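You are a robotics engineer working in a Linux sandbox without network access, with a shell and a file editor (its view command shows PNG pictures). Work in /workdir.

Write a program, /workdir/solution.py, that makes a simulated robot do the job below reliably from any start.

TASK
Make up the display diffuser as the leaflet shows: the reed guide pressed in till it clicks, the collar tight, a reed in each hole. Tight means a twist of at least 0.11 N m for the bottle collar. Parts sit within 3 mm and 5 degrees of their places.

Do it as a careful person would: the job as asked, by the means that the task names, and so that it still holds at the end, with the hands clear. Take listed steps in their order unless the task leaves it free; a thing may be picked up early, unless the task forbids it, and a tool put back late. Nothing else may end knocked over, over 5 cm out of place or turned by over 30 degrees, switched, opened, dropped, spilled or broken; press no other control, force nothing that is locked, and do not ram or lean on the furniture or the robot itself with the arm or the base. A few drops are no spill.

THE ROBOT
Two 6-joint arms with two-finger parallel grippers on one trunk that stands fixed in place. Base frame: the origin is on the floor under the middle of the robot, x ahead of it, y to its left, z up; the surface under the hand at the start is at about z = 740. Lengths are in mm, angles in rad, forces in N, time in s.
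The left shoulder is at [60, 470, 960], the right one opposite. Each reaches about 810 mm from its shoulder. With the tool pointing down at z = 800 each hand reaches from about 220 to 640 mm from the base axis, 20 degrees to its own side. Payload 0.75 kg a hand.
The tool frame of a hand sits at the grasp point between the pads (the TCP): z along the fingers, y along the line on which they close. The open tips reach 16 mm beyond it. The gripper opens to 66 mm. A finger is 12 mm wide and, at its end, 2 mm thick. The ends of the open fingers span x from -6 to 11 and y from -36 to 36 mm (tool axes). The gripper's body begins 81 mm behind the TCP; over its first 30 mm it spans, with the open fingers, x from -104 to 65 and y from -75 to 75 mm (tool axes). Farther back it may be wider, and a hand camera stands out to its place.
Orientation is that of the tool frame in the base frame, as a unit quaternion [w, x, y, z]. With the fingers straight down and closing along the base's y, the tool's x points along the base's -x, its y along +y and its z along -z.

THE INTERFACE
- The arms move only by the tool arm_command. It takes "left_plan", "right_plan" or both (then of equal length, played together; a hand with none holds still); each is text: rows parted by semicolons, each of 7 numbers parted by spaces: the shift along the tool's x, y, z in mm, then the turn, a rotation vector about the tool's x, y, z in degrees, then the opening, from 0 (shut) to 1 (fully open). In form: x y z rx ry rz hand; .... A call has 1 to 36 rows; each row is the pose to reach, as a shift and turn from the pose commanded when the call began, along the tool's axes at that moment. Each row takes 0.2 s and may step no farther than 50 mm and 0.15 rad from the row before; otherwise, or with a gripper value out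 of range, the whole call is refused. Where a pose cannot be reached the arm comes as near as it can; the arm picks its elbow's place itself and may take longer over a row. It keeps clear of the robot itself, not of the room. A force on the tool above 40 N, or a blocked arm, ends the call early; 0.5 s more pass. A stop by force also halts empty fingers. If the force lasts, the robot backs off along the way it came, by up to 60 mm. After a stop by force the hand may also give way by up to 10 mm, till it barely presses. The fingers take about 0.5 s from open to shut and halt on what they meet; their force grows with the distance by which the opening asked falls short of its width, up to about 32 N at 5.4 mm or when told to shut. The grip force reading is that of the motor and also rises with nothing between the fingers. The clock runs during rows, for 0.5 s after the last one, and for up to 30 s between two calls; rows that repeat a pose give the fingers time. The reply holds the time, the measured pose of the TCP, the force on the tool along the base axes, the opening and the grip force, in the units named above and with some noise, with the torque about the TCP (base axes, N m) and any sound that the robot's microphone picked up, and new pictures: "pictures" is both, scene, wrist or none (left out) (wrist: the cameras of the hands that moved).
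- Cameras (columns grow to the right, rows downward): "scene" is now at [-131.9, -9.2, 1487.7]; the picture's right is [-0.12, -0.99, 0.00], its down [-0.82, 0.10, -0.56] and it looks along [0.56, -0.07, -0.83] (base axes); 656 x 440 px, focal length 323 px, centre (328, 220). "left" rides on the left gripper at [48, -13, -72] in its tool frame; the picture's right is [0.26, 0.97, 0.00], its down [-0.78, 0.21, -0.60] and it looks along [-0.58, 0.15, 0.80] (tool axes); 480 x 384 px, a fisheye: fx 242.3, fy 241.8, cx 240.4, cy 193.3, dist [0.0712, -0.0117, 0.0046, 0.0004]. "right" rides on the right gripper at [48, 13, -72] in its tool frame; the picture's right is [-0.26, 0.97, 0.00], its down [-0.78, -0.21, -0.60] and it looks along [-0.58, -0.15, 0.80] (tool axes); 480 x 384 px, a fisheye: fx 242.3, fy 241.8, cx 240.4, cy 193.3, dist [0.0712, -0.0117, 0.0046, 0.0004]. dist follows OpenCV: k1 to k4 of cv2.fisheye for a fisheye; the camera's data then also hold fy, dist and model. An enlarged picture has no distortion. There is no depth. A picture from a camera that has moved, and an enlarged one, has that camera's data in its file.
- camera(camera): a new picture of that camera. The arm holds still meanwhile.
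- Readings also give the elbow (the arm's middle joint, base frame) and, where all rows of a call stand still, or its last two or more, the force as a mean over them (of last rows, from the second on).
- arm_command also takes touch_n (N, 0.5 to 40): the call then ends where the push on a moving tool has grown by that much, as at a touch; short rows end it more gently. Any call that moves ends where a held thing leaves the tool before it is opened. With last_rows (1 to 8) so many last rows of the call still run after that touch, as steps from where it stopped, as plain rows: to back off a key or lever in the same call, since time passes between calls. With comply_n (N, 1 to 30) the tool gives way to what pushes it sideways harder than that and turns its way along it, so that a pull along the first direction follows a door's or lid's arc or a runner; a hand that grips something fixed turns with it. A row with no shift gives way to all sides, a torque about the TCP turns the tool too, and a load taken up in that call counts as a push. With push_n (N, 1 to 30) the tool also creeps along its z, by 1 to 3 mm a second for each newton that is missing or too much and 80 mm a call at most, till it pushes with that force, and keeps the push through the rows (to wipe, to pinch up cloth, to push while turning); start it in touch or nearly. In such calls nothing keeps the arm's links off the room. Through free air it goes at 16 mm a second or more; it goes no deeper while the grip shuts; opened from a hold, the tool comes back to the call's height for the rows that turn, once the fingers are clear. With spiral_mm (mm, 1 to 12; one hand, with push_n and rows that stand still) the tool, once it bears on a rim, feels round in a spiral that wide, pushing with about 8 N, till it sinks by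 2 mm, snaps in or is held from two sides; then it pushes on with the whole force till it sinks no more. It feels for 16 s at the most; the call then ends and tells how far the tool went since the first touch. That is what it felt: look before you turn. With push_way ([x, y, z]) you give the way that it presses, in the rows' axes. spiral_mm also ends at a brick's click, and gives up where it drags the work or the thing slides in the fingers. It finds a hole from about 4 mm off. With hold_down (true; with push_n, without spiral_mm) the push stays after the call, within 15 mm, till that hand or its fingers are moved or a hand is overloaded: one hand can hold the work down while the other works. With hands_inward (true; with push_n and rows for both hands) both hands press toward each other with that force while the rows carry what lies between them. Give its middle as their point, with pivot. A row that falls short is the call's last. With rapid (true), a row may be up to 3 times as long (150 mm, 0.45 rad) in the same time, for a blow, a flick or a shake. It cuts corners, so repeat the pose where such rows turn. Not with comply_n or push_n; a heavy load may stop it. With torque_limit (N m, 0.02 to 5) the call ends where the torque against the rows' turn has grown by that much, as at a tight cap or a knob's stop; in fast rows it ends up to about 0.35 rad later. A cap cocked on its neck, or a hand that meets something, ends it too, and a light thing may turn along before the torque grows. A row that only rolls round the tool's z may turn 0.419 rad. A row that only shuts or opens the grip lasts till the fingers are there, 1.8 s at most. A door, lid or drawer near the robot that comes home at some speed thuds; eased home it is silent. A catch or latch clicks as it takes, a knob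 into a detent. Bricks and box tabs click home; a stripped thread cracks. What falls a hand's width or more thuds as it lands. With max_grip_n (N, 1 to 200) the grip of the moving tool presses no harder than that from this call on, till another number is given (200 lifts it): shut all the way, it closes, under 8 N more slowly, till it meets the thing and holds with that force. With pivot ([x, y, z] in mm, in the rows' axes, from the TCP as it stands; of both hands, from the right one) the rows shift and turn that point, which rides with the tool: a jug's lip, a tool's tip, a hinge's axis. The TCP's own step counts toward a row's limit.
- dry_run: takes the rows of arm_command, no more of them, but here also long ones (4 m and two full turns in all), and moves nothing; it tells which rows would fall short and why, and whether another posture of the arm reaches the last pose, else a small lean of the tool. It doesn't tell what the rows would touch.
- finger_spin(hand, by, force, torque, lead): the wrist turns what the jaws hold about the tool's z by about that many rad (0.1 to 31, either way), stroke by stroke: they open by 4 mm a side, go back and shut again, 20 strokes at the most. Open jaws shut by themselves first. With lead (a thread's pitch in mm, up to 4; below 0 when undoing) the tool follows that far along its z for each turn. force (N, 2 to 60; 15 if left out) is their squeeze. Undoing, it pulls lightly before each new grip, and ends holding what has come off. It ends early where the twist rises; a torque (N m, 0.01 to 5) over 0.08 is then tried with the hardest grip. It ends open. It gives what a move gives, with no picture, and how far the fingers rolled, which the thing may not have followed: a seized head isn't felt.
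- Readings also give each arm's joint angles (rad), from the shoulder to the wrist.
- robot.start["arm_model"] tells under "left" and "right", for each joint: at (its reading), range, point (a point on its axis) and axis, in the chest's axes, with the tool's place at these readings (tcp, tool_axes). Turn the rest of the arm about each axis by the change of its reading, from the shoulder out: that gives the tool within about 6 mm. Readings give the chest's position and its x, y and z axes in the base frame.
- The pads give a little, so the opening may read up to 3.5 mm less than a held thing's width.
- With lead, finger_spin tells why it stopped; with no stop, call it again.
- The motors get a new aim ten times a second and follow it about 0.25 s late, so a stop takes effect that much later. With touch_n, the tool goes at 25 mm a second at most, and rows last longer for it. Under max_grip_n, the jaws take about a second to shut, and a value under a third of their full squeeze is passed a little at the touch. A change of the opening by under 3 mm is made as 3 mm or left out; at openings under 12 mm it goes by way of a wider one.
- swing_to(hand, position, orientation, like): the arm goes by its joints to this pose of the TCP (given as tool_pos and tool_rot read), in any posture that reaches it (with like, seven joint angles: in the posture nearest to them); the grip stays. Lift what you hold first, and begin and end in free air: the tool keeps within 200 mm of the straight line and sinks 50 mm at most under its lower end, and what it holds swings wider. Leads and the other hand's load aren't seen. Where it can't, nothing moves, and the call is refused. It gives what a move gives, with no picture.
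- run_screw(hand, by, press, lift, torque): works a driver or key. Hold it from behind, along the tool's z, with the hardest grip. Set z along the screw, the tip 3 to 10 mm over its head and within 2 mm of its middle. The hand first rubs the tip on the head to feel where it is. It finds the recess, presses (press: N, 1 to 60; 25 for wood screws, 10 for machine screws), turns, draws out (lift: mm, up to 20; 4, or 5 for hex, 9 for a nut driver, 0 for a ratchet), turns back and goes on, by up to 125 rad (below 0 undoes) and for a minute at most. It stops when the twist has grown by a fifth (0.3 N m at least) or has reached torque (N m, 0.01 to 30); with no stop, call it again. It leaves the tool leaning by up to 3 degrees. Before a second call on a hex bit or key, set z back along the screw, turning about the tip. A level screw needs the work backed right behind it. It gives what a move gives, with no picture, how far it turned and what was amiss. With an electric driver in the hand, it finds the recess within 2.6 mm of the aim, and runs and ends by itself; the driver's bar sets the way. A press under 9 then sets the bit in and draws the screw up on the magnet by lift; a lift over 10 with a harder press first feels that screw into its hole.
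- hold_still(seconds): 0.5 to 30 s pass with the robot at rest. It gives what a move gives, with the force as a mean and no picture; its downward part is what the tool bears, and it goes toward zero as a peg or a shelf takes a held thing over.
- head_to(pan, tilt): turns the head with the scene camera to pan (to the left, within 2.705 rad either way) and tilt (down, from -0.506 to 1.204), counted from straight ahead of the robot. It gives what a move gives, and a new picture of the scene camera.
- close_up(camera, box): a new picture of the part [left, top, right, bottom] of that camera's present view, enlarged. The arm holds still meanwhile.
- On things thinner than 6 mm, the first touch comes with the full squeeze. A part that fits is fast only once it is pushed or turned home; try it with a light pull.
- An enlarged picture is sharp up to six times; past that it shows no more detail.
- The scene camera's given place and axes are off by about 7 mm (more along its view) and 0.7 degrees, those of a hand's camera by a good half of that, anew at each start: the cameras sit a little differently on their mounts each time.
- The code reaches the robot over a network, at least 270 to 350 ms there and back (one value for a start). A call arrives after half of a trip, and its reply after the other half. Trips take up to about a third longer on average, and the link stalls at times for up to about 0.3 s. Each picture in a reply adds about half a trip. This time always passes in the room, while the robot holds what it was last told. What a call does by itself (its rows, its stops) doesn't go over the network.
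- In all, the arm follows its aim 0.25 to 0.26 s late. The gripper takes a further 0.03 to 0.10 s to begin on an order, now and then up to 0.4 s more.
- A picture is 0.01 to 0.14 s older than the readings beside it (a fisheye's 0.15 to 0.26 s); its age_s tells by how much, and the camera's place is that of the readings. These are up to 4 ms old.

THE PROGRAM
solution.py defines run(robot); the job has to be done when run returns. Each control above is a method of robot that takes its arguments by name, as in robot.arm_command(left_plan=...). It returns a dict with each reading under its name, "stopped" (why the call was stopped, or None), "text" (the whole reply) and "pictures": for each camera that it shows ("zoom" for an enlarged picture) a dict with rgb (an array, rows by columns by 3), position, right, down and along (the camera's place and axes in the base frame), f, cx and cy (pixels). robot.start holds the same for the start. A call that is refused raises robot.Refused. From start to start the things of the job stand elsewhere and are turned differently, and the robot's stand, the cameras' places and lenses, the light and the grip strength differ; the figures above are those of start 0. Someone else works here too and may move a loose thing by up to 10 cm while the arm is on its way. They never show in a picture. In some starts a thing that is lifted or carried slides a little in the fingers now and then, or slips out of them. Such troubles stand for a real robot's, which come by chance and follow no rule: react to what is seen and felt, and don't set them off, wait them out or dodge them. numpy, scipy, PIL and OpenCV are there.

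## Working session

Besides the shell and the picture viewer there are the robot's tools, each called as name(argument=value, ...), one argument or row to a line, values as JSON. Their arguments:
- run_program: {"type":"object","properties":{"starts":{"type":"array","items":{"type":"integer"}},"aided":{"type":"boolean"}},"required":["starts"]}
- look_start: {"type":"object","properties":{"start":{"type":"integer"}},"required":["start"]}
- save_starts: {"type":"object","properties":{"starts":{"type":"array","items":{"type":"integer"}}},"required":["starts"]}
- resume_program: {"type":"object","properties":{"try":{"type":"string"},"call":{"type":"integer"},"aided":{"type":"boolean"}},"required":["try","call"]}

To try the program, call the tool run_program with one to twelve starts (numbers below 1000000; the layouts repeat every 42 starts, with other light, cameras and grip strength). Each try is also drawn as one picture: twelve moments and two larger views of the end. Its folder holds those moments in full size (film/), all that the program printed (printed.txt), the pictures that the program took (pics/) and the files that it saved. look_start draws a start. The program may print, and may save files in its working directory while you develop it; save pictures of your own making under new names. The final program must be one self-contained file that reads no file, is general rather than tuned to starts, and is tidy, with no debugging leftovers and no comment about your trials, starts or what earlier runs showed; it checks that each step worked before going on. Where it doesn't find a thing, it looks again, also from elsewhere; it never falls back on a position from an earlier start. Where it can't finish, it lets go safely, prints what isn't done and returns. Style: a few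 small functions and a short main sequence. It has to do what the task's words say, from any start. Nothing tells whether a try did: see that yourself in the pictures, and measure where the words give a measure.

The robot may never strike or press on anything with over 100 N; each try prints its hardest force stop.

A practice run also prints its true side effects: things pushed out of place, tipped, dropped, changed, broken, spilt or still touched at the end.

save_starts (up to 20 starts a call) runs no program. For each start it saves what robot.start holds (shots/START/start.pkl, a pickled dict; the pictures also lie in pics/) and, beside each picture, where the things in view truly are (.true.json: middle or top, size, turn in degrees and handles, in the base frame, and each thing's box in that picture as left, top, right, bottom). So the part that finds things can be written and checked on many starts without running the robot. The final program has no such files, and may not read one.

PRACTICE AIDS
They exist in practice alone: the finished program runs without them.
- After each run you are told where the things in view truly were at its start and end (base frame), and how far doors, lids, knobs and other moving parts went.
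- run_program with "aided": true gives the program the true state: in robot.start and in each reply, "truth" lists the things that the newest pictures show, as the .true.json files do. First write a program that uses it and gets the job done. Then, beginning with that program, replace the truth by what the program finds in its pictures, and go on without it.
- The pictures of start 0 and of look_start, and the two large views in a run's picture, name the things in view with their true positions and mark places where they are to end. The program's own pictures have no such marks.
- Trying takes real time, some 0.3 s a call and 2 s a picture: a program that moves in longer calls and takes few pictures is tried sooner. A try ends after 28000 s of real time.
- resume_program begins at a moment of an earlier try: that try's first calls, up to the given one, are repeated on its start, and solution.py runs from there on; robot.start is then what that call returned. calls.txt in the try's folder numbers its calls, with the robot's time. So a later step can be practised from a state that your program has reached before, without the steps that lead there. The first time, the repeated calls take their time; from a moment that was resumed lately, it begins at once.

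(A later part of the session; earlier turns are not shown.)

```bash
cd /workdir; cat src/p0_head.py src/p1_view.py src/p5_bench.py
```

```text
"""Make up the display diffuser: bottle, reed guide, collar, five reeds."""
import copy
from collections import namedtuple
from functools import lru_cache

import cv2
import numpy as np
from scipy.optimize import least_squares
from scipy.spatial import ConvexHull
from scipy.spatial.transform import Rotation

UP = np.array([0.0, 0.0, 1.0])


class Failed(Exception):
    """The job cannot be finished."""


class Setback(Exception):
    """A try at a step has come to nothing."""


# ---------------------------------------------------------------- geometry

def unit(v):
    v = np.asarray(v, float)
    return v / (np.linalg.norm(v, axis=-1, keepdims=True) + 1e-12)


def length(v):
    return np.linalg.norm(v, axis=-1)


def turn(vector):
    return Rotation.from_rotvec(vector).as_matrix()


def turn_of(matrix):
    return Rotation.from_matrix(matrix).as_rotvec()


def turn_onto(a, b):
    """The least turn that takes direction a onto direction b."""
    return turn(unit(np.cross(a, b)) * angle(a, b))


def angle(a, b):
    return np.arccos(np.clip(np.sum(unit(a) * unit(b), -1), -1, 1))


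def heading(azimuth):
    return np.stack([np.cos(azimuth), np.sin(azimuth), 0.0 * azimuth], -1)


def frame(axis):
    """A frame whose z is the given axis."""
    x = unit(np.cross([0.31, 0.93, 0.17], axis))
    return np.column_stack([x, np.cross(axis, x), axis])


def line(a, b, count):
    """Points and tangents along a straight edge."""
    a, b = np.array(a, float), np.array(b, float)
    steps = (np.arange(count)[:, None] + 0.5) / count
    return a + steps * (b - a), np.tile(unit(b - a), (count, 1))


def circle(centre, radius, count):
    """Points and tangents round a level circle."""
    a = np.arange(count) * 2 * np.pi / count
    out = np.column_stack([np.cos(a), np.sin(a), 0 * a])
    return np.array(centre) + radius * out, np.cross(UP, out)


def joined(pieces):
    return tuple(np.concatenate(column) for column in zip(*pieces))


def facing(azimuth, pitch, roll=0.0):
    """The axes of a tool that leans by pitch from straight down toward azimuth."""
    return Rotation.from_euler('ZYZ', np.stack(np.broadcast_arrays(azimuth, np.pi - pitch, roll), -1)).as_matrix()


def bearing(v):
    return np.arctan2(v[..., 1], v[..., 0])


def grid(*ranges):
    """All combinations of the values, one column for each range."""
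    return [column.ravel() for column in np.meshgrid(*ranges, indexing='ij')]


def box(xs, ys, zs):
    return np.column_stack(grid(xs, ys, zs)).astype(float)


class Body:
    """A thing of some shape at the place p with the axes R."""

    def __init__(self, shape, p, R=np.eye(3)):
        self.shape, self.p, self.R = shape, np.array(p, float), R

    @property
    def axis(self):
        return self.R[:, 2]

    def at(self, points):
        return self.p + np.asarray(points) @ self.R.T

    def hull(self):
        return self.at(self.shape.corners)

    def distance(self, points):
        return self.shape.distance((points - self.p) @ self.R)

    def moved(self, shift):
        return Body(self.shape, self.p + shift, self.R)


class Block:
    """The shape of a box."""

    def __init__(self, xs, ys, zs):
        self.corners = box(xs, ys, zs)

    def distance(self, points):
        gaps = np.maximum(self.corners[0] - points, points - self.corners[-1])
        return np.maximum(np.maximum(gaps[..., 0], gaps[..., 1]), gaps[..., 2])


# ---------------------------------------------------------------- pictures

class View:
    """A picture with the place p and the axes R of its camera."""

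    def __init__(self, picture):
        self.p = np.array(picture['position'], float)
        axes = np.column_stack([picture['right'], picture['down'], picture['along']])
        self.R = Rotation.from_matrix(axes).as_matrix()
        self.f = np.array([picture['f'], picture.get('fy', picture['f'])])
        self.c = np.array([picture['cx'], picture['cy']]) - 0.5
        self.fisheye = np.r_[1, picture['dist']][::-1] if picture.get('model') == 'fisheye' else None
        self.rgb = picture['rgb']
        self.size = np.array(self.rgb.shape[1::-1])
        self.tone = cv2.GaussianBlur(np.sqrt(self.rgb.astype(np.float32) + 4), (0, 0), 0.7)
        self.hidden = np.zeros(self.rgb.shape[:2], np.uint8)

    def without_robot(self):
        """Leave out what is as dark as the robot."""
        bright = cv2.blur(self.rgb.max(2), (3, 3))
        self.hidden = cv2.dilate(np.uint8(bright < 0.24 * np.percentile(bright, 90)), np.ones((5, 5)))
        return self

    def without(self, solids):
        """The view with the outlines of these convex solids left out."""
        view = copy.copy(self)
        view.hidden = self.hidden.copy()
        for points in solids:
            points = points[(points - self.p) @ self.R[:, 2] > 8]
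            if len(points):
                outline = cv2.convexHull(np.int32(np.clip(self.project(points), -9999, 9999)))
                cv2.fillConvexPoly(view.hidden, outline, 1)
                cv2.polylines(view.hidden, [outline], True, 1, 7)
        return view

    def in_warmth(self):
        """The view with edges only where warm colours meet cold ones."""
        view = copy.copy(self)
        view.tone = np.dstack([5 * self.warmth()] * 3)
        return view

    def warmth(self):
        red, _, blue = cv2.split(cv2.GaussianBlur(self.rgb.astype(np.float32), (0, 0), 1))
        return (red - blue) / (red + blue + 40)

    def placed(self, p, R):
        view = copy.copy(self)
        view.p, view.R = p, R
        return view

    def project(self, points):
        c = (points - self.p) @ self.R
        if self.fisheye is None:
            return c[..., :2] / np.maximum(c[..., 2:], 1e-3) * self.f + self.c
        off = np.arctan2(length(c[..., :2]), c[..., 2])
        return unit(c[..., :2]) * (off * np.polyval(self.fisheye, off ** 2))[..., None] * self.f + self.c

    def ray(self, pixels):
        m = (np.asarray(pixels, float) - self.c) / self.f
        off = np.arctan(length(m))
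        for _ in range(0 if self.fisheye is None else 8):
            off = length(m) / np.polyval(self.fisheye, off ** 2)
        return np.concatenate([unit(m) * np.sin(off)[..., None], np.cos(off)[..., None]], -1) @ self.R.T

    def on_level(self, pixels, z):
        rays = self.ray(pixels)
        return self.p + rays * ((z - self.p[2]) / rays[..., 2:])

    def sample(self, image, pixels):
        flat = np.clip(pixels.reshape(-1, 2), -9, 9999).astype(np.float32)
        grid = np.resize(flat, (len(flat) // 512 + 1, 512, 2))
        values = cv2.remap(image, grid, None, cv2.INTER_LINEAR, borderMode=cv2.BORDER_REPLICATE)
        return values.reshape(-1, *image.shape[2:])[:len(flat)].reshape(*pixels.shape[:-1], *image.shape[2:])

    def shows(self, pixels):
        inside = np.all((pixels > 2) & (pixels < self.size - 3), -1)
        return inside & (self.sample(self.hidden, pixels) == 0)

    def normals(self, points, tangents):
        pixels = self.project(points)
        along = unit(self.project(points + 0.1 * tangents) - pixels)
        return pixels, along[..., ::-1] * [-1, 1]

    def nearest_edges(self, pixels, normals, reach):
        """How far along its normal the picture's edge lies from each pixel, and that edge's strength."""
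        steps = np.arange(-reach - 1, reach + 1.01, 0.5)
        across = pixels[:, None] + steps[:, None] * normals[:, None]
        aside = normals[:, None, ::-1] * [1, -1]
        profile = sum(self.sample(self.tone, across + k * aside) for k in (-1, 0, 1)) / 3
        slope = length(profile[:, 2:] - profile[:, :-2])
        before, here, after = slope[:, :-2], slope[:, 1:-1], slope[:, 2:]
        merit = np.minimum(here, 1 + 0.1 * here) * np.exp(-0.5 * (steps[2:-2] / reach) ** 2)
        merit *= (here >= before) & (here >= after)
        best = np.arange(len(pixels)), merit.argmax(1)
        bend = np.minimum(before[best] - 2 * here[best] + after[best], -1e-6)
        shift = steps[2:-2][best[1]] + 0.25 * (before[best] - after[best]) / bend
        return shift, here[best] * (merit[best] > 0)


def close_up(robot, camera, view, around, radius):
    """An enlarged picture of a ball round a point, from the camera whose whole picture is placed like view."""
    half = np.clip(view.f[0] * radius / length(around - view.p), 30, view.size[1] / 2 - 1) * np.array([1, 1])
    middle = np.clip(view.project(around), half, view.size - half)
    box = np.rint(np.r_[middle - half, middle + half]).astype(int).tolist()
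    return View(robot.close_up(camera=camera, box=box)['pictures']['zoom'])


Fit = namedtuple('Fit', 'p R support allround count weight')
ANY_AXES = [frame(np.cos(tilt) * UP + np.sin(tilt) * heading(way)) for tilt in np.radians(np.arange(0, 181, 15))
            for way in np.linspace(0, 2 * np.pi, max(1, round(24 * np.sin(tilt))), endpoint=False)]


def fit_edges(views, edges, p, R, spread, reaches, faint=0.25):
    """Move a body from the pose (p, R) until its edges lie on those of the pictures.

    edges(eye) gives their points and tangents in the body's own frame; spread is how far off each
    part of the pose may be, and reaches how many pixels away the edges are looked for, round by round.
    The fit's support is the share of the edges that were met, and allround that share in the worst direction.
    """
    spread, moved = np.array(spread, float), np.zeros(6)
    for reach in reaches:
        pieces = []
        for view in views:
            points, tangents = edges((view.p - p) @ R)
            points = points @ R.T
            pixels, normals = view.normals(p + points, tangents @ R.T)
            shift, strength = view.nearest_edges(pixels, normals, reach)
            push = np.sum((view.project(p + points + 0.01 * np.eye(3)[:, None]) - pixels) * normals, -1).T / 0.01
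            columns = -shift, np.hstack([push, np.cross(points, push)]) * spread, strength > faint, normals
            pieces.append([column[view.shows(pixels)] for column in columns])
        (gap, slope, found, normals), step = joined(pieces), np.zeros(6)
        for width in reach / np.array([2.0, 3, 3, 4, 5, 5]):
            trust = 4 * found / (1 + ((gap + slope @ step) / width) ** 2) ** 2
            weight = slope.T @ (trust[:, None] * slope) + np.eye(6)
            step = -np.linalg.solve(weight, slope.T @ (trust * gap) + moved)
        moved += step
        p, R = p + (step * spread)[:3], turn((step * spread)[3:]) @ R
    met = normals[found & (np.abs(gap + slope @ step) < 0.4 * reaches[-1])]
    allround = np.linalg.eigvals(np.linalg.solve(normals.T @ normals + np.eye(2), met.T @ met)).real.min()
    return Fit(p, R, len(met) / max(len(gap), 1), allround, len(gap), weight / np.outer(spread, spread))


class Match:
    """Tells how well the edges of a picture bear out a body near a point, with so many mm of slack."""

    def __init__(self, view, point, slack):
        self.view = view
        scale = view.f[0] / length(point - view.p)
        blur = max(0.12 * scale, 0.5)
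        tone = cv2.GaussianBlur(view.tone, (0, 0), blur)
        dx, dy = (cv2.Sobel(tone, -1, *order) * np.hypot(blur, 1) / 8 for order in ((1, 0), (0, 1)))
        xx, xy, yy = ((a * b).sum(2) for a, b in ((dx, dx), (dx, dy), (dy, dy)))
        self.maps = []
        for c, s in heading(np.arange(12) * np.pi / 12)[:, :2].tolist():
            across = np.abs(c * c * xx + 2 * c * s * xy + s * s * yy)
            strength = np.maximum(np.sqrt(across) - 2 * np.sqrt(np.abs(xx + yy - across)), 0)
            merit = strength / (strength + 0.15)
            spread = cv2.dilate(merit, cv2.getStructuringElement(cv2.MORPH_ELLIPSE, (2 * int(slack * scale) + 1,) * 2))
            near = cv2.blur(spread, (int(8 * scale) | 1,) * 2)
            self.maps.append(np.pad((spread - 0.5 * near - 0.2) * (view.hidden == 0), 1))
        self.maps = np.array(self.maps)

    def merits(self, body, shifts):
        """The merit of the body at each of these shifts."""
        points, tangents = body.shape.edges((self.view.p - body.p) @ body.R)
        pixels, normals = self.view.normals(body.at(points), tangents @ body.R.T)
        push = self.view.project(body.at(points) + np.eye(3)[:, None]) - pixels
        x, y = (np.clip(pixels[:, k] + shifts @ push[..., k] + 1.5, 0, self.view.size[k] + 1).astype(int) for k in (0, 1))
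        return self.maps[np.rint(bearing(normals) * 12 / np.pi).astype(int) % 12, y, x].sum(1) / np.sqrt(len(points))


def search(views, bodies, shifts, slack, spread, tries):
    """Try these poses of a body with these shifts, fit the most promising to the pictures, and give the best."""
    rough, fine = ([Match(view, bodies[0].p, mm) for view in views] for mm in (slack, 0.3))
    merits = np.array([sum(match.merits(body, shifts) for match in rough) for body in bodies])
    reach = max(3, 1.3 * slack * max(view.f[0] / length(bodies[0].p - view.p) for view in views))
    promise, axes, found = merits.max(1), np.array([body.axis for body in bodies]), []
    for _ in range(min(tries, len(bodies))):
        k = promise.argmax()
        promise -= 0.6 * (angle(axes, axes[k]) < 0.5)
        promise[k], body = -np.inf, bodies[k]
        fit = fit_edges(views, body.shape.edges, body.p + shifts[merits[k].argmax()], body.R, spread, np.geomspace(reach, 2, 5))
        body = Body(body.shape, fit.p, fit.R)
        body.merit = sum(match.merits(body, np.zeros((1, 3)))[0] for match in fine)
        body.support, body.allround, body.count = fit.support, fit.allround, fit.count
        found.append(body)
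    return max(found, key=worth)


def worth(body):
    return body.merit + 3 * body.support


def search_near(views, body, far, tilt):
    """Find a body again, within so many mm and rad of where it is thought to be."""
    steps, leans = np.arange(-far, far + 0.1), (0, -1, 1) if tilt else 0
    bodies = [Body(body.shape, body.p, turn(tilt * body.R @ lean) @ body.R) for lean in box(leans, leans, 0)]
    shifts = box(steps, steps, steps if len(views) > 1 else 0.6 * steps[::far]) @ frame(unit(body.p - views[-1].p)).T
    return search(views, bodies, shifts, 0.8, [2, 2, 2] + [0.001 + 0.6 * tilt] * 3, 5)


def search_again(views, body, sunk=6):
    """Find a body close to where it is thought to be, unless it is plainly seen to have tipped, or sunk by up to so much."""
    steps = np.arange(-6, 6.1, 1.5)
    tipped = [Body(body.shape, body.p, body.R @ R) for R in ANY_AXES if R[2, 2] > 0.7]
    other = search(views, tipped, box(steps, steps, np.arange(-sunk, 6.1, 1.5)), 1.2, [2, 2, 2, 0.1, 0.1, 0.1], 10)
    near, far = (search_near(views, guess, 4, 0.05) for guess in (body, other))
    alike = angle(far.axis, body.axis) < 0.15 and length(far.p - body.p) < 6
    return far if worth(far) > worth(near) + (0.3 if alike else 1.6) else near

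# ---------------------------------------------------------------- the bench

PLATFORM_TOP = 836.0


def find_platform(view):
    """The robot's own platform, which reaches over the table's edge."""
    x, y = np.meshgrid(np.arange(130, 230, 0.5), np.arange(-300, 300, 10.0))
    pixels = view.project(np.stack([x, y, 0 * x + PLATFORM_TOP], -1))
    profile = np.median(view.sample(view.tone, pixels), 0)
    slope = length(profile[8:] - profile[:-8])
    rise = np.argmax(slope > min(0.5 * slope.max(), 1.0))
    return Body(Block((-600, 0), (-900, 900), (-200, 0)), [x[0, 4 + rise + slope[rise:rise + 12].argmax()], 0, PLATFORM_TOP])


def find_leaflet(view, board):
    """Try the card's outline at all places behind the board, and fit the one that is palest inside."""
    points, tangents = LEAFLET.edges(None)
    pale = cv2.blur(np.log(view.rgb[..., 2] + np.float32(20)), (3, 3))
    places = board.centre + box(np.arange(100, 400, 10), np.arange(-250, 251, 10), TABLE)
    tried = []
    for yaw in np.arange(-0.7, 0.71, 0.04):
        R = turn(yaw * UP) @ LEAFLET.lean
        inner, outer = (view.project(places[:, None] + (points + k * np.cross([1, 0, 0], tangents)) @ R.T) for k in (8, -8))
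        step = np.clip(view.sample(pale, inner) - view.sample(pale, outer), -0.3, 0.3)
        merits = np.sum(step * view.shows(inner) * view.shows(outer) * np.repeat([1, 2, 1, 1], 30), 1)
        tried.append((merits.max(), yaw, places[merits.argmax()]))
    _, yaw, place = max(tried)
    fit = fit_edges([view], LEAFLET.edges, place, turn(yaw * UP) @ LEAFLET.lean, [6, 6, 0.1, 0.001, 0.001, 0.03], (4, 3, 2))
    return Body(LEAFLET, fit.p, fit.R)


class Bench:
    """The table with all that is known to be on it."""

    def __init__(self, scene, arms):
        self.scene, self.board, self.arms = scene, scene.board, arms
        self.platform, self.leaflet = find_platform(scene.view), find_leaflet(scene.view, self.board)
        self.table = Body(Block((-2000, 2000), (-2000, 2000), (0, TABLE)), [0, 0, 0])
        self.felt = Body(Block((-95, 95), (-310, 310), (0, FELT)), self.board.centre, self.board.R)
        self.rails = [Body(Block((-54, 54), (-5, 5), (0, 12)), self.board.at(0, y, FELT), self.board.R) for y in (-135, -245)]
        self.plinth = Body(PLINTH, self.board.seat, self.board.R)
        self.rims = [self.felt.at(box((-97, 97), (y - 6, y + 6), (TABLE, FELT))) for y in (-308, 308)]
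        self.parts, self.sure, self.mouth = {}, False, None
        self.lying, self.standing, self.missed = [], [], []

    def tiles(self):
        """Enlarged pictures of the table round the board."""
        return [self.scene.picture(self.board.at(40, y, TABLE), 230) for y in (0, -300, 300)]

    def shift_plinth(self, shift):
        """Take note that the plinth has moved, with all that stands on it."""
        for body in filter(None, [*self.parts.values(), *self.standing, self.mouth]):
            if length((body.p - self.plinth.p)[:2]) < RECESS_RADIUS:
                body.p = body.p + shift
        self.plinth.p = self.plinth.p + shift

    def things(self, but=()):
        every = [self.table, self.felt, self.platform, self.leaflet, self.plinth, *self.rails, *self.parts.values(),
                 *self.lying, *self.standing]
        return [body for body in every if body not in but]

    def room(self, points, but=()):
        """How far each point is from the nearest thing."""
        return np.min([body.distance(points) for body in self.things(but)], 0)

    def floor(self, points):
        """The height of what bears a thing at each of these points."""
        heights = np.full(np.shape(points)[:-1], TABLE)
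        for body in (self.felt, *self.rails, self.plinth):
            top = body.hull()[:, 2].max()
            heights = np.where(body.distance(points * (1 - UP) + (top - 1) * UP) < 0, top, heights)
        return np.where(length((points - self.plinth.p)[..., :2]) < RECESS_RADIUS, RECESS_FLOOR, heights)

    def fallen(self, part):
        """About where a part lies that has dropped from here."""
        below = [other.hull()[:, 2].max() - 7 for other in self.parts.values() if length((other.p - part.p)[:2]) < 10]
        return Body(part.shape, np.r_[part.p[:2], max([self.floor(part.p), *below]) + part.shape.height / 2])

    def map_of(self, views, z, known):
        """The table as these pictures show it, in cells of a millimetre: places, colours, and where nothing known lies."""
        known = [*known, *self.rims, self.leaflet.at(1.03 * LEAFLET.face - 8 * UP)]
        x, y = np.meshgrid(np.arange(self.platform.p[0] - 15, self.board.centre[0] + 300),
                           np.arange(-520, 520) + self.board.centre[1], indexing='ij')
        places = np.stack([x, y, 0 * x + z], -1)
        tone, seen = np.zeros(places.shape, np.float32), np.zeros(x.shape, bool)
        for view in views:
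            pixels = view.project(places)
            shown = view.without(known).shows(pixels) & (self.platform.distance(view.on_level(pixels, PLATFORM_TOP - 1)) > 2)
            tone[shown & ~seen] = view.sample(view.tone, pixels[shown & ~seen])
            seen |= shown
        return places, tone, cv2.erode(np.uint8(seen), np.ones((3, 3))) > 0

    def spots(self, views):
        """Places where edges run every way and nothing known lies, the plainest first."""
        known = [self.plinth, *self.rails, *self.parts.values(), *self.lying]
        places, tone, seen = self.map_of(views, FELT + 11, [body.hull() for body in known])
        dx, dy = (cv2.Sobel(tone, -1, *order) / 8 for order in ((1, 0), (0, 1)))
        weight = seen / (np.sqrt((dx * dx + dy * dy).sum(2)) + 0.5) ** 1.5
        xx, xy, yy = (cv2.GaussianBlur(np.float32((a * b).sum(2) * weight), (0, 0), 9)
                      for a, b in ((dx, dx), (dx, dy), (dy, dy)))
        strength = (xx + yy) / 2 - np.hypot((xx - yy) / 2, xy)
        peaks = (strength == cv2.dilate(strength, np.ones((31, 31)))) & (strength > 0.04)
        return places[peaks][np.argsort(-strength[peaks])]

    def resting(self, view, shape, point, far):
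        """The best fit of a part that lies any way up within so many mm of where this point is seen."""
        pixel, slack = view.project(point), shape.radius / 13
        floor = max(self.floor(point), point[2] - shape.size)
        steps = np.arange(-far, far + 0.1, 1.3 * slack)
        bodies = [Body(shape, view.on_level(pixel, floor - (shape.corners @ R[2]).min()), R) for R in ANY_AXES]
        return search([view], bodies, box(steps, steps, 0), slack, [3, 3, 3, 0.1, 0.1, 0.1], 12)

    def guesses(self, views, shape, count):
        """Where these pictures may show a part, the likeliest first."""
        fits, found = [], []
        for spot in self.spots(views)[:count]:
            view = min(views, key=lambda view: length(view.project(spot) - view.size / 2))
            fits.append(self.resting(view.without([body.hull() for body in self.parts.values()]), shape, spot,
                                     shape.height / 2 + 8))
        for body in sorted(fits, key=lambda body: -body.merit):
            clear = min(thing.distance(body.p) for thing in (self.leaflet, self.platform, *self.parts.values())) > 5
            if body.merit > 1 and clear and all(length(body.p - other.p) > 20 for other in found):
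                found.append(body)
        return found

    def laid(self, view, ends):
        """The reed that is seen between two points, laid on what bears it."""
        pixels, along = view.project(ends), np.linspace(-1, 1, 81)[:, None]
        rises = np.arange(-30, 30.1, 0.5)
        for _ in range(3):
            floor = self.floor(ends.mean(0) + along * (ends[1] - ends[0]) / 2)[:, None]
            heights = np.max(floor - along * rises, 0) + REED.radius
            ends = view.on_level(pixels, heights.min() + rises[heights.argmin()] * np.array([[-1], [1]]))
        return Body(REED, ends.mean(0), frame(unit(ends[1] - ends[0])))

    def reeds_in(self, views):
        """The reeds that these pictures show lying about, the plainest first."""
        rims = [self.felt.at(box((x - 4, x + 4), (-310, 310), (TABLE, FELT))) for x in (-94, 94)]
        places, tone, seen = self.map_of(views, FELT + 8, rims + [body.hull() for body in self.standing])
        span, middle, ridges, found = int(length(seen.shape)), np.array(seen.shape) / 2, [], []
        for way in np.radians(np.arange(0, 180, 1.5)):
            axes = turn(way * UP)[:2, :2]
            to_map = np.column_stack([axes, middle - axes @ [span / 2, span / 2]])
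            bright, shown = (cv2.warpAffine(image, to_map[::-1], (span, span), flags=cv2.INTER_LINEAR + cv2.WARP_INVERSE_MAP)
                             for image in (tone[..., 0], np.float32(seen)))
            bright = cv2.blur(bright, (7, 1))
            ridge = np.clip(bright - np.maximum(np.roll(bright, 3, 0), np.roll(bright, -3, 0)), -0.1, 0.6) * shown / 0.6
            merit = (3.5 * cv2.blur(ridge, (201, 1)) * 201 - 2.5 * cv2.blur(ridge, (261, 1)) * 261) / 201
            for row, column in np.argwhere((merit > 0.2) & (merit == cv2.dilate(merit, np.ones((9, 101))))):
                ridges.append((merit[row, column], way, *(to_map @ [column, row, 1])))
        for merit, way, x, y in sorted(ridges, reverse=True)[:200]:
            reed = self.laid(views[0], places[0, 0] + [x, y, 0] + np.outer([-100, 100], heading(way)))
            points = reed.at(line(REED.foot, -REED.foot, 50)[0])
            reed.merit = merit - sum(share * np.mean(other.distance(points) < 6)
                                     for share, others in ((1, found), (0.3, self.missed)) for other in others)
            if reed.merit > 0.2:
                found.append(reed)
        return sorted(found, key=lambda reed: -reed.merit)
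```

```bash
cd /workdir; cat src/p2_arm.py src/p4_parts.py; cat dev/lib.py dev/t81.py dev/t80.py
```

```text
# ---------------------------------------------------------------- arms

UPPER_ARM, FOREARM, HAND = np.array([59.5, 0, 300]), 300.0, 199.75
LOWEST = np.array([-3.05, -1.81, 0.45, -3.05, -1.83, -3.05])
HIGHEST = np.array([3.05, 1.22, 3.10, 3.05, 2.19, 3.05])
JAWS, LIGHT_GRIP, FULL_GRIP = 66.0, 2, 200


def forward(q):
    """The TCP from the shoulder, and the tool's axes, for one or many sets of joint angles."""
    upper = Rotation.from_euler('ZY', q[..., :2])
    fore = Rotation.from_euler('ZY', np.stack([q[..., 0], q[..., 1] + q[..., 2]], -1))
    R = (fore * Rotation.from_euler('ZYZ', q[..., 3:])).as_matrix()
    return upper.apply(UPPER_ARM) + fore.apply(FOREARM * UP) + HAND * R[..., 2], R


def inverse(p, R, near):
    """Joint angles for one or many tool poses, with the wrist posture nearest to near."""
    wrist = p - HAND * R[..., 2]
    a, b, crook = length(UPPER_ARM), FOREARM, angle(UPPER_ARM, UP)
    bend = np.arccos(np.clip((length(wrist) ** 2 - a * a - b * b) / (2 * a * b), -1, 1))
    waist = np.arctan2(wrist[..., 1], wrist[..., 0])
    shoulder = angle(wrist, UP) - crook - np.arctan2(b * np.sin(bend), a + b * np.cos(bend))
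    fore = Rotation.from_euler('ZY', np.stack([waist, shoulder + bend + crook], -1)).as_matrix()
    M = np.swapaxes(fore, -1, -2) @ R
    one, other = (np.stack([waist, shoulder, bend + crook, np.arctan2(s * M[..., 1, 2], s * M[..., 0, 2]),
                            s * np.arccos(np.clip(M[..., 2, 2], -1, 1)),
                            np.arctan2(s * M[..., 2, 1], -s * M[..., 2, 0])], -1) for s in (1, -1))
    return np.where(np.abs(one - near)[..., 3:4] <= np.abs(other - near)[..., 3:4], one, other)


def gravity_levers(q):
    """How hard gravity bears on each joint, from -1 to 1."""
    fore = q[..., 1] + q[..., 2]
    roll, pitch = q[..., 3], q[..., 4]
    return np.stack([0 * fore, (np.sin(q[..., 1] + 0.2) + np.sin(fore)) / 2, np.sin(fore),
                     -np.sin(fore) * np.sin(roll) * np.sin(pitch),
                     np.sin(fore) * np.cos(pitch) + np.cos(fore) * np.cos(roll) * np.sin(pitch), 0 * fore], -1)


def hand_solids(opening):
    """The hand as convex solids in the tool's frame, the two fingers first."""
    slices = [(16.5, -2, 8, 0, 2), (-30, -19, 22, 4, 22), (-50, -27, 28, 6, 27), (-72, -21, 21, 6, 27)]
    finger = np.vstack([box((back, front), (inner, outer), z) for z, back, front, inner, outer in slices])
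    finger[:, 1] += opening / 2
    bracket = np.vstack([box(x, (-27, 27), z) for x, z in ((-40, -135), (-40, -110), (-104, -90), (-117, -113), (-70, -139))])
    return [finger, finger * [1, -1, 1], bracket, box((-21, 28), (-77, 77), (-101, -71)),
            box((20, 64), (-25, 25), (-97, -72)), box((-40, 37), (-37, 37), (-235, -100))]


@lru_cache
def hand_points(opening):
    """Points along all edges of the hand."""
    points = [np.linspace(solid[a], solid[b], int(length(solid[a] - solid[b]) / 16) + 2) for solid in hand_solids(opening)
              for corners in ConvexHull(solid).simplices for a, b in zip(corners, np.roll(corners, 1))]
    return np.unique(np.vstack(points).round(2), axis=0)


class Arm:
    """One arm. Its joints stick, and read a little wrong; both are made up for here."""

    SPREAD = np.r_[[0.04] * 6, [0.01] * 6, [15.0, 15.0, 3.0], [5.0] * 3, [0.008] * 3]
    PLAY = np.array([3.8, 9.5, 7.0, 1.5, 1.5, 5.0]) * 1e-3
    SAG = np.array([0, -23.0, -9.7, -12.0, -7.0, 0]) * 1e-3
    STIFFNESS = np.array([43, 265, 227, 78, 37, 10.4])

    def __init__(self, robot, name):
        self.robot, self.name = robot, name
        self.side = 1 if name == 'left' else -1
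        self.signs = np.array([-self.side, 1, 1, -self.side, 1, -self.side])
        model = robot.start['arm_model'][name]
        self.shoulder = np.add(model['point'][1], np.round(robot.start['chest position']))
        self.errors = np.zeros(len(self.SPREAD))
        self.sightings, self.heard, self.lost, self.drag = [], '', None, np.inf
        self.opening, self.held, self.span, self.load, self.parked = JAWS, None, 0.0, 0.0, False
        self.read(robot.start)
        self.aim = self.q.copy()
        p, R = forward(self.q)
        view = View(robot.start['pictures'][name])
        self.mount, self.lens = (R.T @ (view.p - self.shoulder - p), R.T @ view.R), view

    @property
    def base(self):
        return self.shoulder + self.errors[12:15]

    def read(self, reply):
        self.reply = reply
        w, x, y, z = reply[self.name + '_tool_rot']
        self.q = np.delete(reply[self.name + '_joint angles'], 2) * self.signs
        self.refine(np.array(reply[self.name + '_tool_pos']), Rotation.from_quat([x, y, z, w]).as_matrix())
        self.width = reply[self.name + '_gripper_width']
        self.force, self.torque = np.array(reply[self.name + '_contact_force']), np.array(reply[self.name + '_wrist_torque'])
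        self.heard += reply['text'].partition('heard:')[2].partition('\n')[0]
        return reply

    def check_hold(self, slipped=False):
        if self.held and self.width < 0.7 * self.held.shape.radius:
            self.lost, self.held, self.load = self.carried(), None, 0.0
            raise Setback('the %s has slipped out of the fingers' % self.lost.shape.name)
        if self.held and (slipped or abs(self.width - self.span) > 3):
            self.span = self.width
            raise Setback('the %s has slid in the fingers' % self.held.shape.name)

    def carried(self):
        p, R = self.pose()
        return Body(self.held.shape, p + R @ self.held.p, R @ self.held.R)

    def carry(self, part):
        p, R = self.pose()
        self.held, self.load, self.span = Body(part.shape, (part.p - p) @ R, R.T @ part.R), part.shape.weight, self.width

    def refine(self, p, R):
        """Sharpen the rounded joint readings with the tool's read pose."""
        places, axes = forward(self.q + np.vstack([np.zeros(6), 1e-4 * np.eye(6)]))
        gaps = np.hstack([(places + self.shoulder - p) / 0.1, turn_of(axes @ R.T) / 2e-3])
        slopes = (gaps[1:] - gaps[0]).T / 1e-4
        self.q = self.q - np.linalg.solve(slopes.T @ slopes + np.eye(6) / 1e-6, slopes.T @ gaps[0])

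    def pose(self, q=None, errors=None):
        """The true pose of the tool."""
        q, e = self.q if q is None else q, self.errors if errors is None else errors
        p, R = forward(q + e[:6] + e[6:12] * gravity_levers(q))
        return p + self.shoulder + e[12:15], R

    def joints(self, p, R, near=np.zeros(6)):
        """The joint readings at which the tool truly has this pose."""
        e = self.errors
        q = inverse(p - self.base, R, near) - e[:6]
        return q - e[6:12] * gravity_levers(q)

    def camera_pose(self, q=None, errors=None):
        e = self.errors if errors is None else errors
        p, R = self.pose(q, e)
        return p + R @ (self.mount[0] + e[15:18]), R @ turn(e[18:21]) @ self.mount[1]

    def solids(self):
        p, R = self.pose()
        elbow, wrist = np.array(self.reply[self.name + '_elbow']), p - HAND * R[:, 2]
        joint = box((-40, 40), (-40, 40), (-40, 40))
        return [p + solid @ R.T for solid in hand_solids(self.width)] + [np.vstack([elbow + joint, wrist + joint])]

    def command(self, path, **options):
        """Aim the motors at these joint angles, one after the other; true if nothing stopped the arm."""
        if min(aim[2] for aim in path) < LOWEST[2] - 0.15:
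            raise Setback('the %s arm cannot reach so far' % self.name)
        p, R = forward(self.aim)
        places, axes = forward(np.array(path))
        rows = np.hstack([(places - p) @ R, np.degrees(turn_of(R.T @ axes))])
        plan = ';'.join(' '.join('%.3f' % v for v in [*row, self.opening / JAWS]) for row in rows)
        reply = self.read(self.robot.arm_command(**{self.name + '_plan': plan}, **options))
        free = not reply['stopped'] and 'out of reach' not in reply['text']
        self.aim, self.parked = np.array(path[-1]) if free else self.q + self.sag(self.q), False
        if self.held and not free:
            self.read(self.robot.hold_still(seconds=1.0))
        self.check_hold('left the tool' in reply['text'])
        return free

    def follow(self, path, step=40.0, **options):
        """Like command, with as many rows put in between as the robot needs."""
        rows = [self.aim]
        for aim in path:
            gap = aim - rows[-1]
            count = int(max(np.abs(gap) @ [650, 650, 450, 200, 200, 0] / step, np.abs(gap).sum() / 0.14)) + 1
            rows += list(rows[-1] + gap * np.arange(1, count + 1)[:, None] / count)
        return all(self.command(rows[i:i + 20], **options) for i in range(1, len(rows), 20))

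    def levers(self, q, tip=np.zeros(3)):
        """How far, in metres, a point that rides with the tool rises for each joint's turn."""
        places, axes = forward(q + np.vstack([np.zeros(6), 1e-4 * np.eye(6)]))
        heights = (places + axes @ tip)[:, 2]
        return (heights[1:] - heights[0]) / 0.1

    def sag(self, q):
        """What the aim has to be ahead of the joints to bear the arm and its load."""
        return self.SAG * gravity_levers(q) + self.load * self.levers(q) / self.STIFFNESS

    def aims(self, path):
        """The aims that take the sagging, sticking joints along a path."""
        return [goal + self.sag(goal) + self.PLAY * np.clip((goal - since) / 0.002, -1, 1)
                for since, goal in zip([self.q, *path], path)]

    def swing(self, goal):
        """Go through free air, joint by joint."""
        aim = np.clip(self.aims([goal])[0], LOWEST - [0, 0, 0.1, 0, 0, 0], HIGHEST)
        p, R = forward(aim)
        x, y, z, w = Rotation.from_matrix(R).as_quat().tolist()
        try:
            self.read(self.robot.swing_to(hand=self.name, position=(p + self.shoulder).tolist(), orientation=[w, x, y, z],
                                          like=np.insert(aim * self.signs, 2, 0).tolist()))
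            self.aim = aim
        except self.robot.Refused:
            self.follow([aim])

    def straight(self, p, R, step=15.0):
        """The joint angles along a straight way to a pose."""
        start, axes = self.pose()
        swivel = turn_of(R @ axes.T)
        count = int(max(length(p - start) / step, length(swivel) / 0.08)) + 1
        path = [self.q]
        for share in np.arange(1, count + 1) / count:
            path.append(self.joints(start + share * (p - start), turn(share * swivel) @ axes, path[-1]))
        return path[1:]

    def glide(self, p, R, step=15.0, **options):
        return self.follow(self.aims(self.straight(p, R, step)), **options)

    def off(self, p, R, tip=np.zeros(3)):
        """How far a point that rides with the tool is from where this pose has it."""
        here, axes = self.pose()
        return here - p + (axes - R) @ tip

    def poise(self, p, R, tip=np.zeros(3), way=-UP, within=0.5):
        """Come to a pose along the given way, again and again till it is met, with every joint ready to go on."""
        self.goal = goal = self.joints(p, R, self.q)
        run_up = goal - self.joints(p - 5 * way, R, goal)
        play = self.PLAY * np.where(run_up > 0, 1, -1)
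        aim = goal + self.sag(goal) + play
        for attempt in range(10):
            back = aim - run_up - 2.5 * play
            if not self.follow([back, back, (back + aim) / 2, aim, aim, aim - 0.8 * play * (np.abs(run_up) < 1e-3)]):
                raise Setback('the %s hand was stopped' % self.name)
            miss = self.off(p, R, tip)
            if max(length(np.cross(miss, way)), abs(miss @ way) / 3) < within * (1 + attempt / 8):
                return
            aim = aim + (goal - self.q) * max(0.9 - 0.2 * attempt, 0.4)

    def advance(self, shift, step=1.5, **options):
        """Move on in a straight line from the pose last come to, so slowly that the joints do not stray."""
        p, R = self.pose(self.goal)
        count = int(length(shift) / step - 0.01) + 1
        path = [self.joints(p + shift * k / count, R, self.goal) for k in range(count + 1)]
        self.goal = path[-1]
        return self.follow([self.aim + q - path[0] for q in path[1:]], **options)

    def feel(self, shift, lag=3.0, step=1.5):
        """Move on in short steps, till the tool falls behind by more than its joints stick; true if it went all the way."""
        start, way, behind = self.pose()[0], unit(shift), [0.0]
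        for k in range(1, int(length(shift) / step) + 12):
            if not self.advance(step * way):
                return False
            gone = (self.pose()[0] - start) @ way
            behind.append(k * step - gone)
            if gone > length(shift) - step / 2 or behind[-1] > min(behind[-5:]) + lag * (1 if gone > 3 else 1.8):
                break
        return gone > length(shift) - step / 2

    def bear(self, newtons, over, tip=np.zeros(3)):
        """Press down harder by so much, and keep the tip over its place."""
        aim = self.aim - newtons * self.levers(self.q, tip) / self.STIFFNESS
        p, R = forward(aim)
        here, axes = self.pose()
        return self.follow([inverse(p + 0.6 * (over - here - axes @ tip) * [1, 1, 0], R, aim)])

    def ease(self):
        """Stop pressing."""
        self.follow([(self.aim + self.q + self.sag(self.q)) / 2, self.q + self.sag(self.q)])

    def rest(self, seconds=0.5):
        self.read(self.robot.hold_still(seconds=seconds))
        self.check_hold()

    def grip(self, opening):
        if opening != self.opening:
            self.opening, self.held, self.load = opening, None, 0.0
            self.command([self.aim] * 2, **({} if opening else {'max_grip_n': FULL_GRIP}))

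    def picture(self, around=None, radius=None):
        """A picture from the hand's camera: the whole, or a close-up of a ball round a point."""
        self.rest()
        if around is None:
            view = View(self.robot.camera(camera=self.name)['pictures'][self.name])
        else:
            view = close_up(self.robot, self.name, self.lens.placed(*self.camera_pose()), around, radius)
        return view.placed(*self.camera_pose())

    def look(self, board):
        """Take a picture, and learn from the board in it where the hand truly is."""
        view = self.picture().without_robot()
        view.R = board.rough_axes(view, 0.11)
        fit = board.place_camera([view], (5, 4, 3))
        if fit.support > 0.6 and fit.count > 110:
            self.sightings.append((self.q, fit.p, fit.R, np.linalg.inv(fit.weight)))
            self.learn()

    def learn(self):
        """Fit the arm's errors to all sightings of the board; one that disagrees with the rest counts for little."""
        q, p, R, scatter = map(np.array, zip(*self.sightings))
        whiten = np.linalg.inv(np.linalg.cholesky(scatter + np.diag([0.4] * 3 + [0.0018] * 3) ** 2))

        def gaps(x):
            places, axes = self.camera_pose(q, x * self.SPREAD)
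            gap = np.hstack([places - p, turn_of(axes @ np.swapaxes(R, 1, 2))])
            return np.r_[np.einsum('nij,nj->ni', whiten, gap).ravel(), x]

        for loss in ('soft_l1', 'cauchy'):
            self.errors = least_squares(gaps, self.errors / self.SPREAD, loss=loss, f_scale=2).x * self.SPREAD

# ---------------------------------------------------------------- the parts

class Shape:
    """A turned part, given by the corners (radius, height, sharp) of its section, counter-clockwise.

    grips are the heights above its middle at which the pads may take it, the best first.
    """

    def __init__(self, name, corners, grips, weight=0.0):
        corners = np.array(corners, float)
        self.name, self.grips, self.weight = name, grips, weight
        self.height, self.radius = corners[:, 1].max(), corners[:, 0].max()
        self.section, self.sharp = corners[:, :2] - [0, self.height / 2], corners[:, 2] > 0
        self.sides = np.roll(self.section, -1, 0) - self.section
        self.outward = unit(self.sides)[:, ::-1] * [1, -1]
        self.solid = np.zeros((1000, 400), np.uint8)
        cv2.fillPoly(self.solid, [np.int32(10 * self.section + [0, 500])], 1)
        self.solid = cv2.erode(self.solid, np.ones((3, 3)))
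        self.corners = self.rings(16)[0].reshape(-1, 3)
        self.size, self.foot = np.hypot(self.radius, self.height / 2), -self.height / 2 * UP

    def distance(self, points):
        return np.maximum(np.hypot(points[..., 0], points[..., 1]) - self.radius, np.abs(points[..., 2]) - self.height / 2)

    def holds(self, points):
        rows, columns = np.clip(10 * points[..., 2] + 500, 0, 999), np.minimum(10 * length(points[..., :2]), 399)
        return self.solid[rows.astype(int), columns.astype(int)] > 0

    def rings(self, count):
        """Points and tangents round every corner of the section."""
        out, tangents = circle([0, 0, 0], 1, count)
        points = self.section[:, None, :1] * out + self.section[:, None, 1:] * UP
        return points, np.broadcast_to(tangents, points.shape), out

    def edges(self, eye):
        """The outline and the sharp corners that an eye sees; all in the part's own frame."""
        points, tangents, out = self.rings(40)
        normals = self.outward[:, None, :1] * out + self.outward[:, None, 1:] * UP
        after, before = (np.sum(n * (eye - points), -1) > 0 for n in (normals, np.roll(normals, 1, 0)))
        shown = ((after != before) | (after & self.sharp[:, None])) & (self.section[:, :1] > 0)
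        pieces = [(points[shown], tangents[shown])]
        for (r, z), (dr, dz), (nr, nz) in zip(self.section, self.sides, self.outward):
            graze = (r * nr - nz * (eye[2] - z)) / (nr * length(eye[:2]) + 1e-9)
            for swing in (1, -1) if nr > 0.1 and abs(graze) < 1 and np.hypot(dr, dz) > 2 else ():
                way = heading(bearing(eye) + swing * np.arccos(graze))
                count = int(8 * np.hypot(dr, dz) / self.radius) + 1
                pieces.append(line(r * way + z * UP, (r + dr) * way + (z + dz) * UP, count))
        points, tangents = joined(pieces)
        sight = points[:, None] + unit(eye - points)[:, None] * np.geomspace(0.7, 2.5 * self.radius, 40)[:, None]
        free = ~self.holds(sight).any(1)
        return points[free], tangents[free]


class Reed(Shape):
    """A thin rod."""

    def __init__(self):
        super().__init__('reed', [(1.5, z, 0) for z in range(0, 201, 20)], [92.0])

    def edges(self, eye):
        side = self.radius * unit(np.cross(UP, eye))
        return joined([line(k * side + self.foot, k * side - self.foot, 100) for k in (1, -1)] +
                      [line(k * self.foot - 0.7 * side, k * self.foot + 0.7 * side, 5) for k in (1, -1)])


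class Plinth(Block):
    """The block with the round recess; its frame lies in the middle of the recess's floor."""

    name, size = 'plinth', 70.0

    def __init__(self):
        super().__init__((-45, 45), (-60, 60), (-7, 17))

    def edges(self, eye):
        top = self.corners[[1, 5, 7, 3]]
        pieces = [circle(17 * UP, RECESS_RADIUS, 48)]
        for a, b in zip(np.roll(top, 1, 0), top):
            pieces.append(line(a, b, 24))
            if np.cross(b - a, UP) @ unit(eye - a) > 0.15:
                pieces += [line(a - 24 * UP, b - 24 * UP, 16), line(a, a - 24 * UP, 5), line(b, b - 24 * UP, 5)]
        return joined(pieces)


class Leaflet(Block):
    """The standing card; its frame lies in the middle of its lower edge, with z up its face."""

    name, lean = 'leaflet', turn([0, 0.48, 0])
    face = np.array([(0, -210, 0), (0, 210, 0), (0, 210, 303), (0, -210, 303)])

    def __init__(self):
        super().__init__((0, 200), (-210, 210), (-100, 303))

    def edges(self, eye):
        return joined([line(a, b, 30) for a, b in zip(np.roll(self.face, 1, 0), self.face)])


class Mouth:
    """The top of the closed bottle: the collar's ring and the guide's five holes, from the middle of the guide's face."""

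    name, size, holes = 'holes', 24.0, circle([0, 0, 0], 8.5, 5)[0]

    def edges(self, eye):
        points, tangents = COLLAR.edges(eye + 10 * UP)
        return joined([(points - 10 * UP, tangents)] + [circle(hole, 3.5, 24) for hole in self.holes])


BOTTLE = Shape('bottle', [(0, 0, 0), (27, 0, 0), (28, 1.5, 0), (28, 17.4, 1), (28, 41.8, 1), (28, 56.2, 0), (23.2, 64.2, 0),
                          (16, 69, 1), (16, 86, 1), (13.6, 86, 1), (13.6, 40, 0), (0, 40, 0)], [-8.0, 0.0, 35.0], 2.5)
GUIDE = Shape('reed guide', [(0, 7, 0), (11.1, 7, 1), (11.1, 0, 1), (11.9, 0, 1), (12.6, 7, 1), (15, 7, 1), (15, 15, 1),
                             (0, 15, 0)], [3.5, -2.0, 7.0, -5.5])
COLLAR = Shape('collar', [(17, 0, 1), (21, 0, 1), (21, 23.3, 0), (20.3, 24, 1), (14, 24, 1), (13.2, 23.2, 0), (13.2, 22, 0),
                          (17, 22, 0)], [2.0, -4.0, 9.0])
REED, PLINTH, LEAFLET, MOUTH = Reed(), Plinth(), Leaflet(), Mouth()
import glob,pickle,json,time,sys,os
sys.path.insert(0,'/workdir/dev')
for _f in sorted(glob.glob('/workdir/src/p*.py')): exec(compile(open(_f).read(),_f,'exec'))
from PIL import Image
from mont import mont
np.set_printoptions(precision=2, suppress=True, linewidth=200)
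def loadlog(n): return pickle.load(open(f'/workdir/runs/{n}/log.pkl','rb'))
def shot(n): return pickle.load(open(f'/workdir/shots/{n}/start.pkl','rb'))
def truth(n):
    T={}
    for f in glob.glob(f'/workdir/shots/{n}/pics/*.true.json'):
        for o in json.load(open(f))['things']: T[o['name']]=o
    return T
def draw(view,P,z=2,col=(0,255,0),im=None,r=14):
    if im is None: im=cv2.resize(view.rgb,None,fx=z,fy=z,interpolation=cv2.INTER_CUBIC)
    for u in view.project(np.asarray(P,float).reshape(-1,3)):
        if np.abs(u).max()<5000: cv2.circle(im,tuple(np.int32(((u+.5)*z-.5)*16)),r,col,-1,cv2.LINE_AA,4)
    return im
COL=[(200,0,0),(0,140,0),(0,0,220),(200,120,0),(150,0,150),(0,150,150),(0,0,0)]
def plot(series,title='',w=500,h=300,lines=False):
    im=np.full((h,w,3),255,np.uint8); S=[(np.asarray(x,float),np.asarray(y,float)) for x,y in series if len(x)]
    X=np.concatenate([s[0] for s in S]); Y=np.concatenate([s[1] for s in S]); x0,x1,y0,y1=X.min(),X.max()+1e-9,Y.min(),Y.max()+1e-9
    f=lambda x,y:np.int32(np.column_stack([45+(x-x0)/(x1-x0)*(w-55),h-20-(y-y0)/(y1-y0)*(h-40)]))
    for t in np.linspace(0,1,5):
        u=f(np.array([x0+t*(x1-x0)]),np.array([y0+t*(y1-y0)]))[0]; cv2.line(im,(45,u[1]),(w,u[1]),(225,)*3); cv2.line(im,(u[0],20),(u[0],h-20),(225,)*3)
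        cv2.putText(im,'%.3g'%(y0+t*(y1-y0)),(0,u[1]+4),0,.38,(0,0,0)); cv2.putText(im,'%.4g'%(x0+t*(x1-x0)),(u[0]-25,h-5),0,.38,(0,0,0))
    for k,(x,y) in enumerate(S):
        P=f(x,y)
        if lines: cv2.polylines(im,[P],False,COL[k%7],1,cv2.LINE_AA)
        else:
            for u in P: cv2.circle(im,tuple(u),2,COL[k%7],-1)
    cv2.putText(im,title,(60,14),0,.45,(0,0,0)); return im
def views_of(run):
    log=loadlog(run); out=[]; T=None; B=None
    for n,kw,r in log:
        if n=='mark' and kw['tag']=='view':
            v=View(list(log[r['index']][2]['pictures'].values())[0]).placed(r['p'],r['R']); v.kind=r['kind']; v.cam=r['cam']; v.solids=r['solids']; out.append(v)
        if n=='mark' and kw['tag']=='truth': T=r['truth']
        if n=='mark' and kw['tag']=='board': B=r
    b=Board(B['centre'][:2],np.arctan2(B['R'][1,0],B['R'][0,0])); shift=np.r_[b.centre[:2]-T['diffuser parts board']['centre'][:2],0]
    return out,T,b,shift
def state(run,n=None):
    G=globals()
    class U(pickle.Unpickler):
        def persistent_load(_,k): return None if k=='robot' else G[k]
    fs=sorted(glob.glob(f'/workdir/runs/{run}/state_*.pkl'),key=lambda f:int(f.split('_')[-1][:-4]))
    if n is not None: fs=[f for f in fs if int(f.split('_')[-1][:-4])<=n]
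    return U(open(fs[-1],'rb')).load()[3]
def view_of(log,n):
    r=next(r for k,kw,r in log if k!='mark' and r['n']==n); pic=list(r['pictures'].values())[0]
    return View(dict(pic,rgb=cv2.imdecode(pic['rgb'],1)))
def fit_views(log,m):
    out=[]
    for n,p,R,hid in m['views']:
        v=view_of(log,n).placed(p,R); v.hidden=np.unpackbits(hid)[:v.hidden.size].reshape(v.hidden.shape); out.append(v)
    return out
def fits(log,who=None): return [r for k,kw,r in log if k=='mark' and kw['tag']=='fit' and who in(None,r['who'])]
from lib import *
import st, lib
for n in (147,244):
    bench=st.state('/workdir/runs/049_start22/state_%d.pkl'%n,vars(lib))
    part=bench.parts[GUIDE]; print(n,part.p,part.axis,[length((part.p-a.base)[:2]) for a in bench.arms],bench.leaflet.p, bench.felt.distance(part.p))
    leans=[l for l in np.radians(np.arange(-175,181,5)) if abs(abs(l)-angle(part.axis,UP))<1.1]
    for a in bench.arms: print(a.name,[(round(k.cost,1),round(np.degrees(lean_of(k.held))),k.R[:,2].round(2).tolist()) for k in sorted(picks(bench,a,part,leans),key=lambda k:k.cost)[:4]])
from lib import *
L=loadlog(sys.argv[1]); prev=None
for k,kw,r in L:
    if k=='mark' or not r.get('truth'): continue
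    t=r['truth']; b=next((np.array(o['centre']) for o in t if o['name']=='diffuser bottle'),None)
    rs=[o for o in t if o['name']=='diffuser reed' and o['tilt']<45]
    if not rs or b is None: continue
    s=' | '.join('%s t%d'%(np.int32(np.array(o['centre'])-b*[1,1,0]),o['tilt']) for o in rs if o['centre'][2]<900)
    if s!=prev: print(r['n'],'%.0f'%r['time'],k[:8],np.round(r['right_tool_pos']),'w%.0f'%r['right_gripper_width'],s)
    prev=s
```

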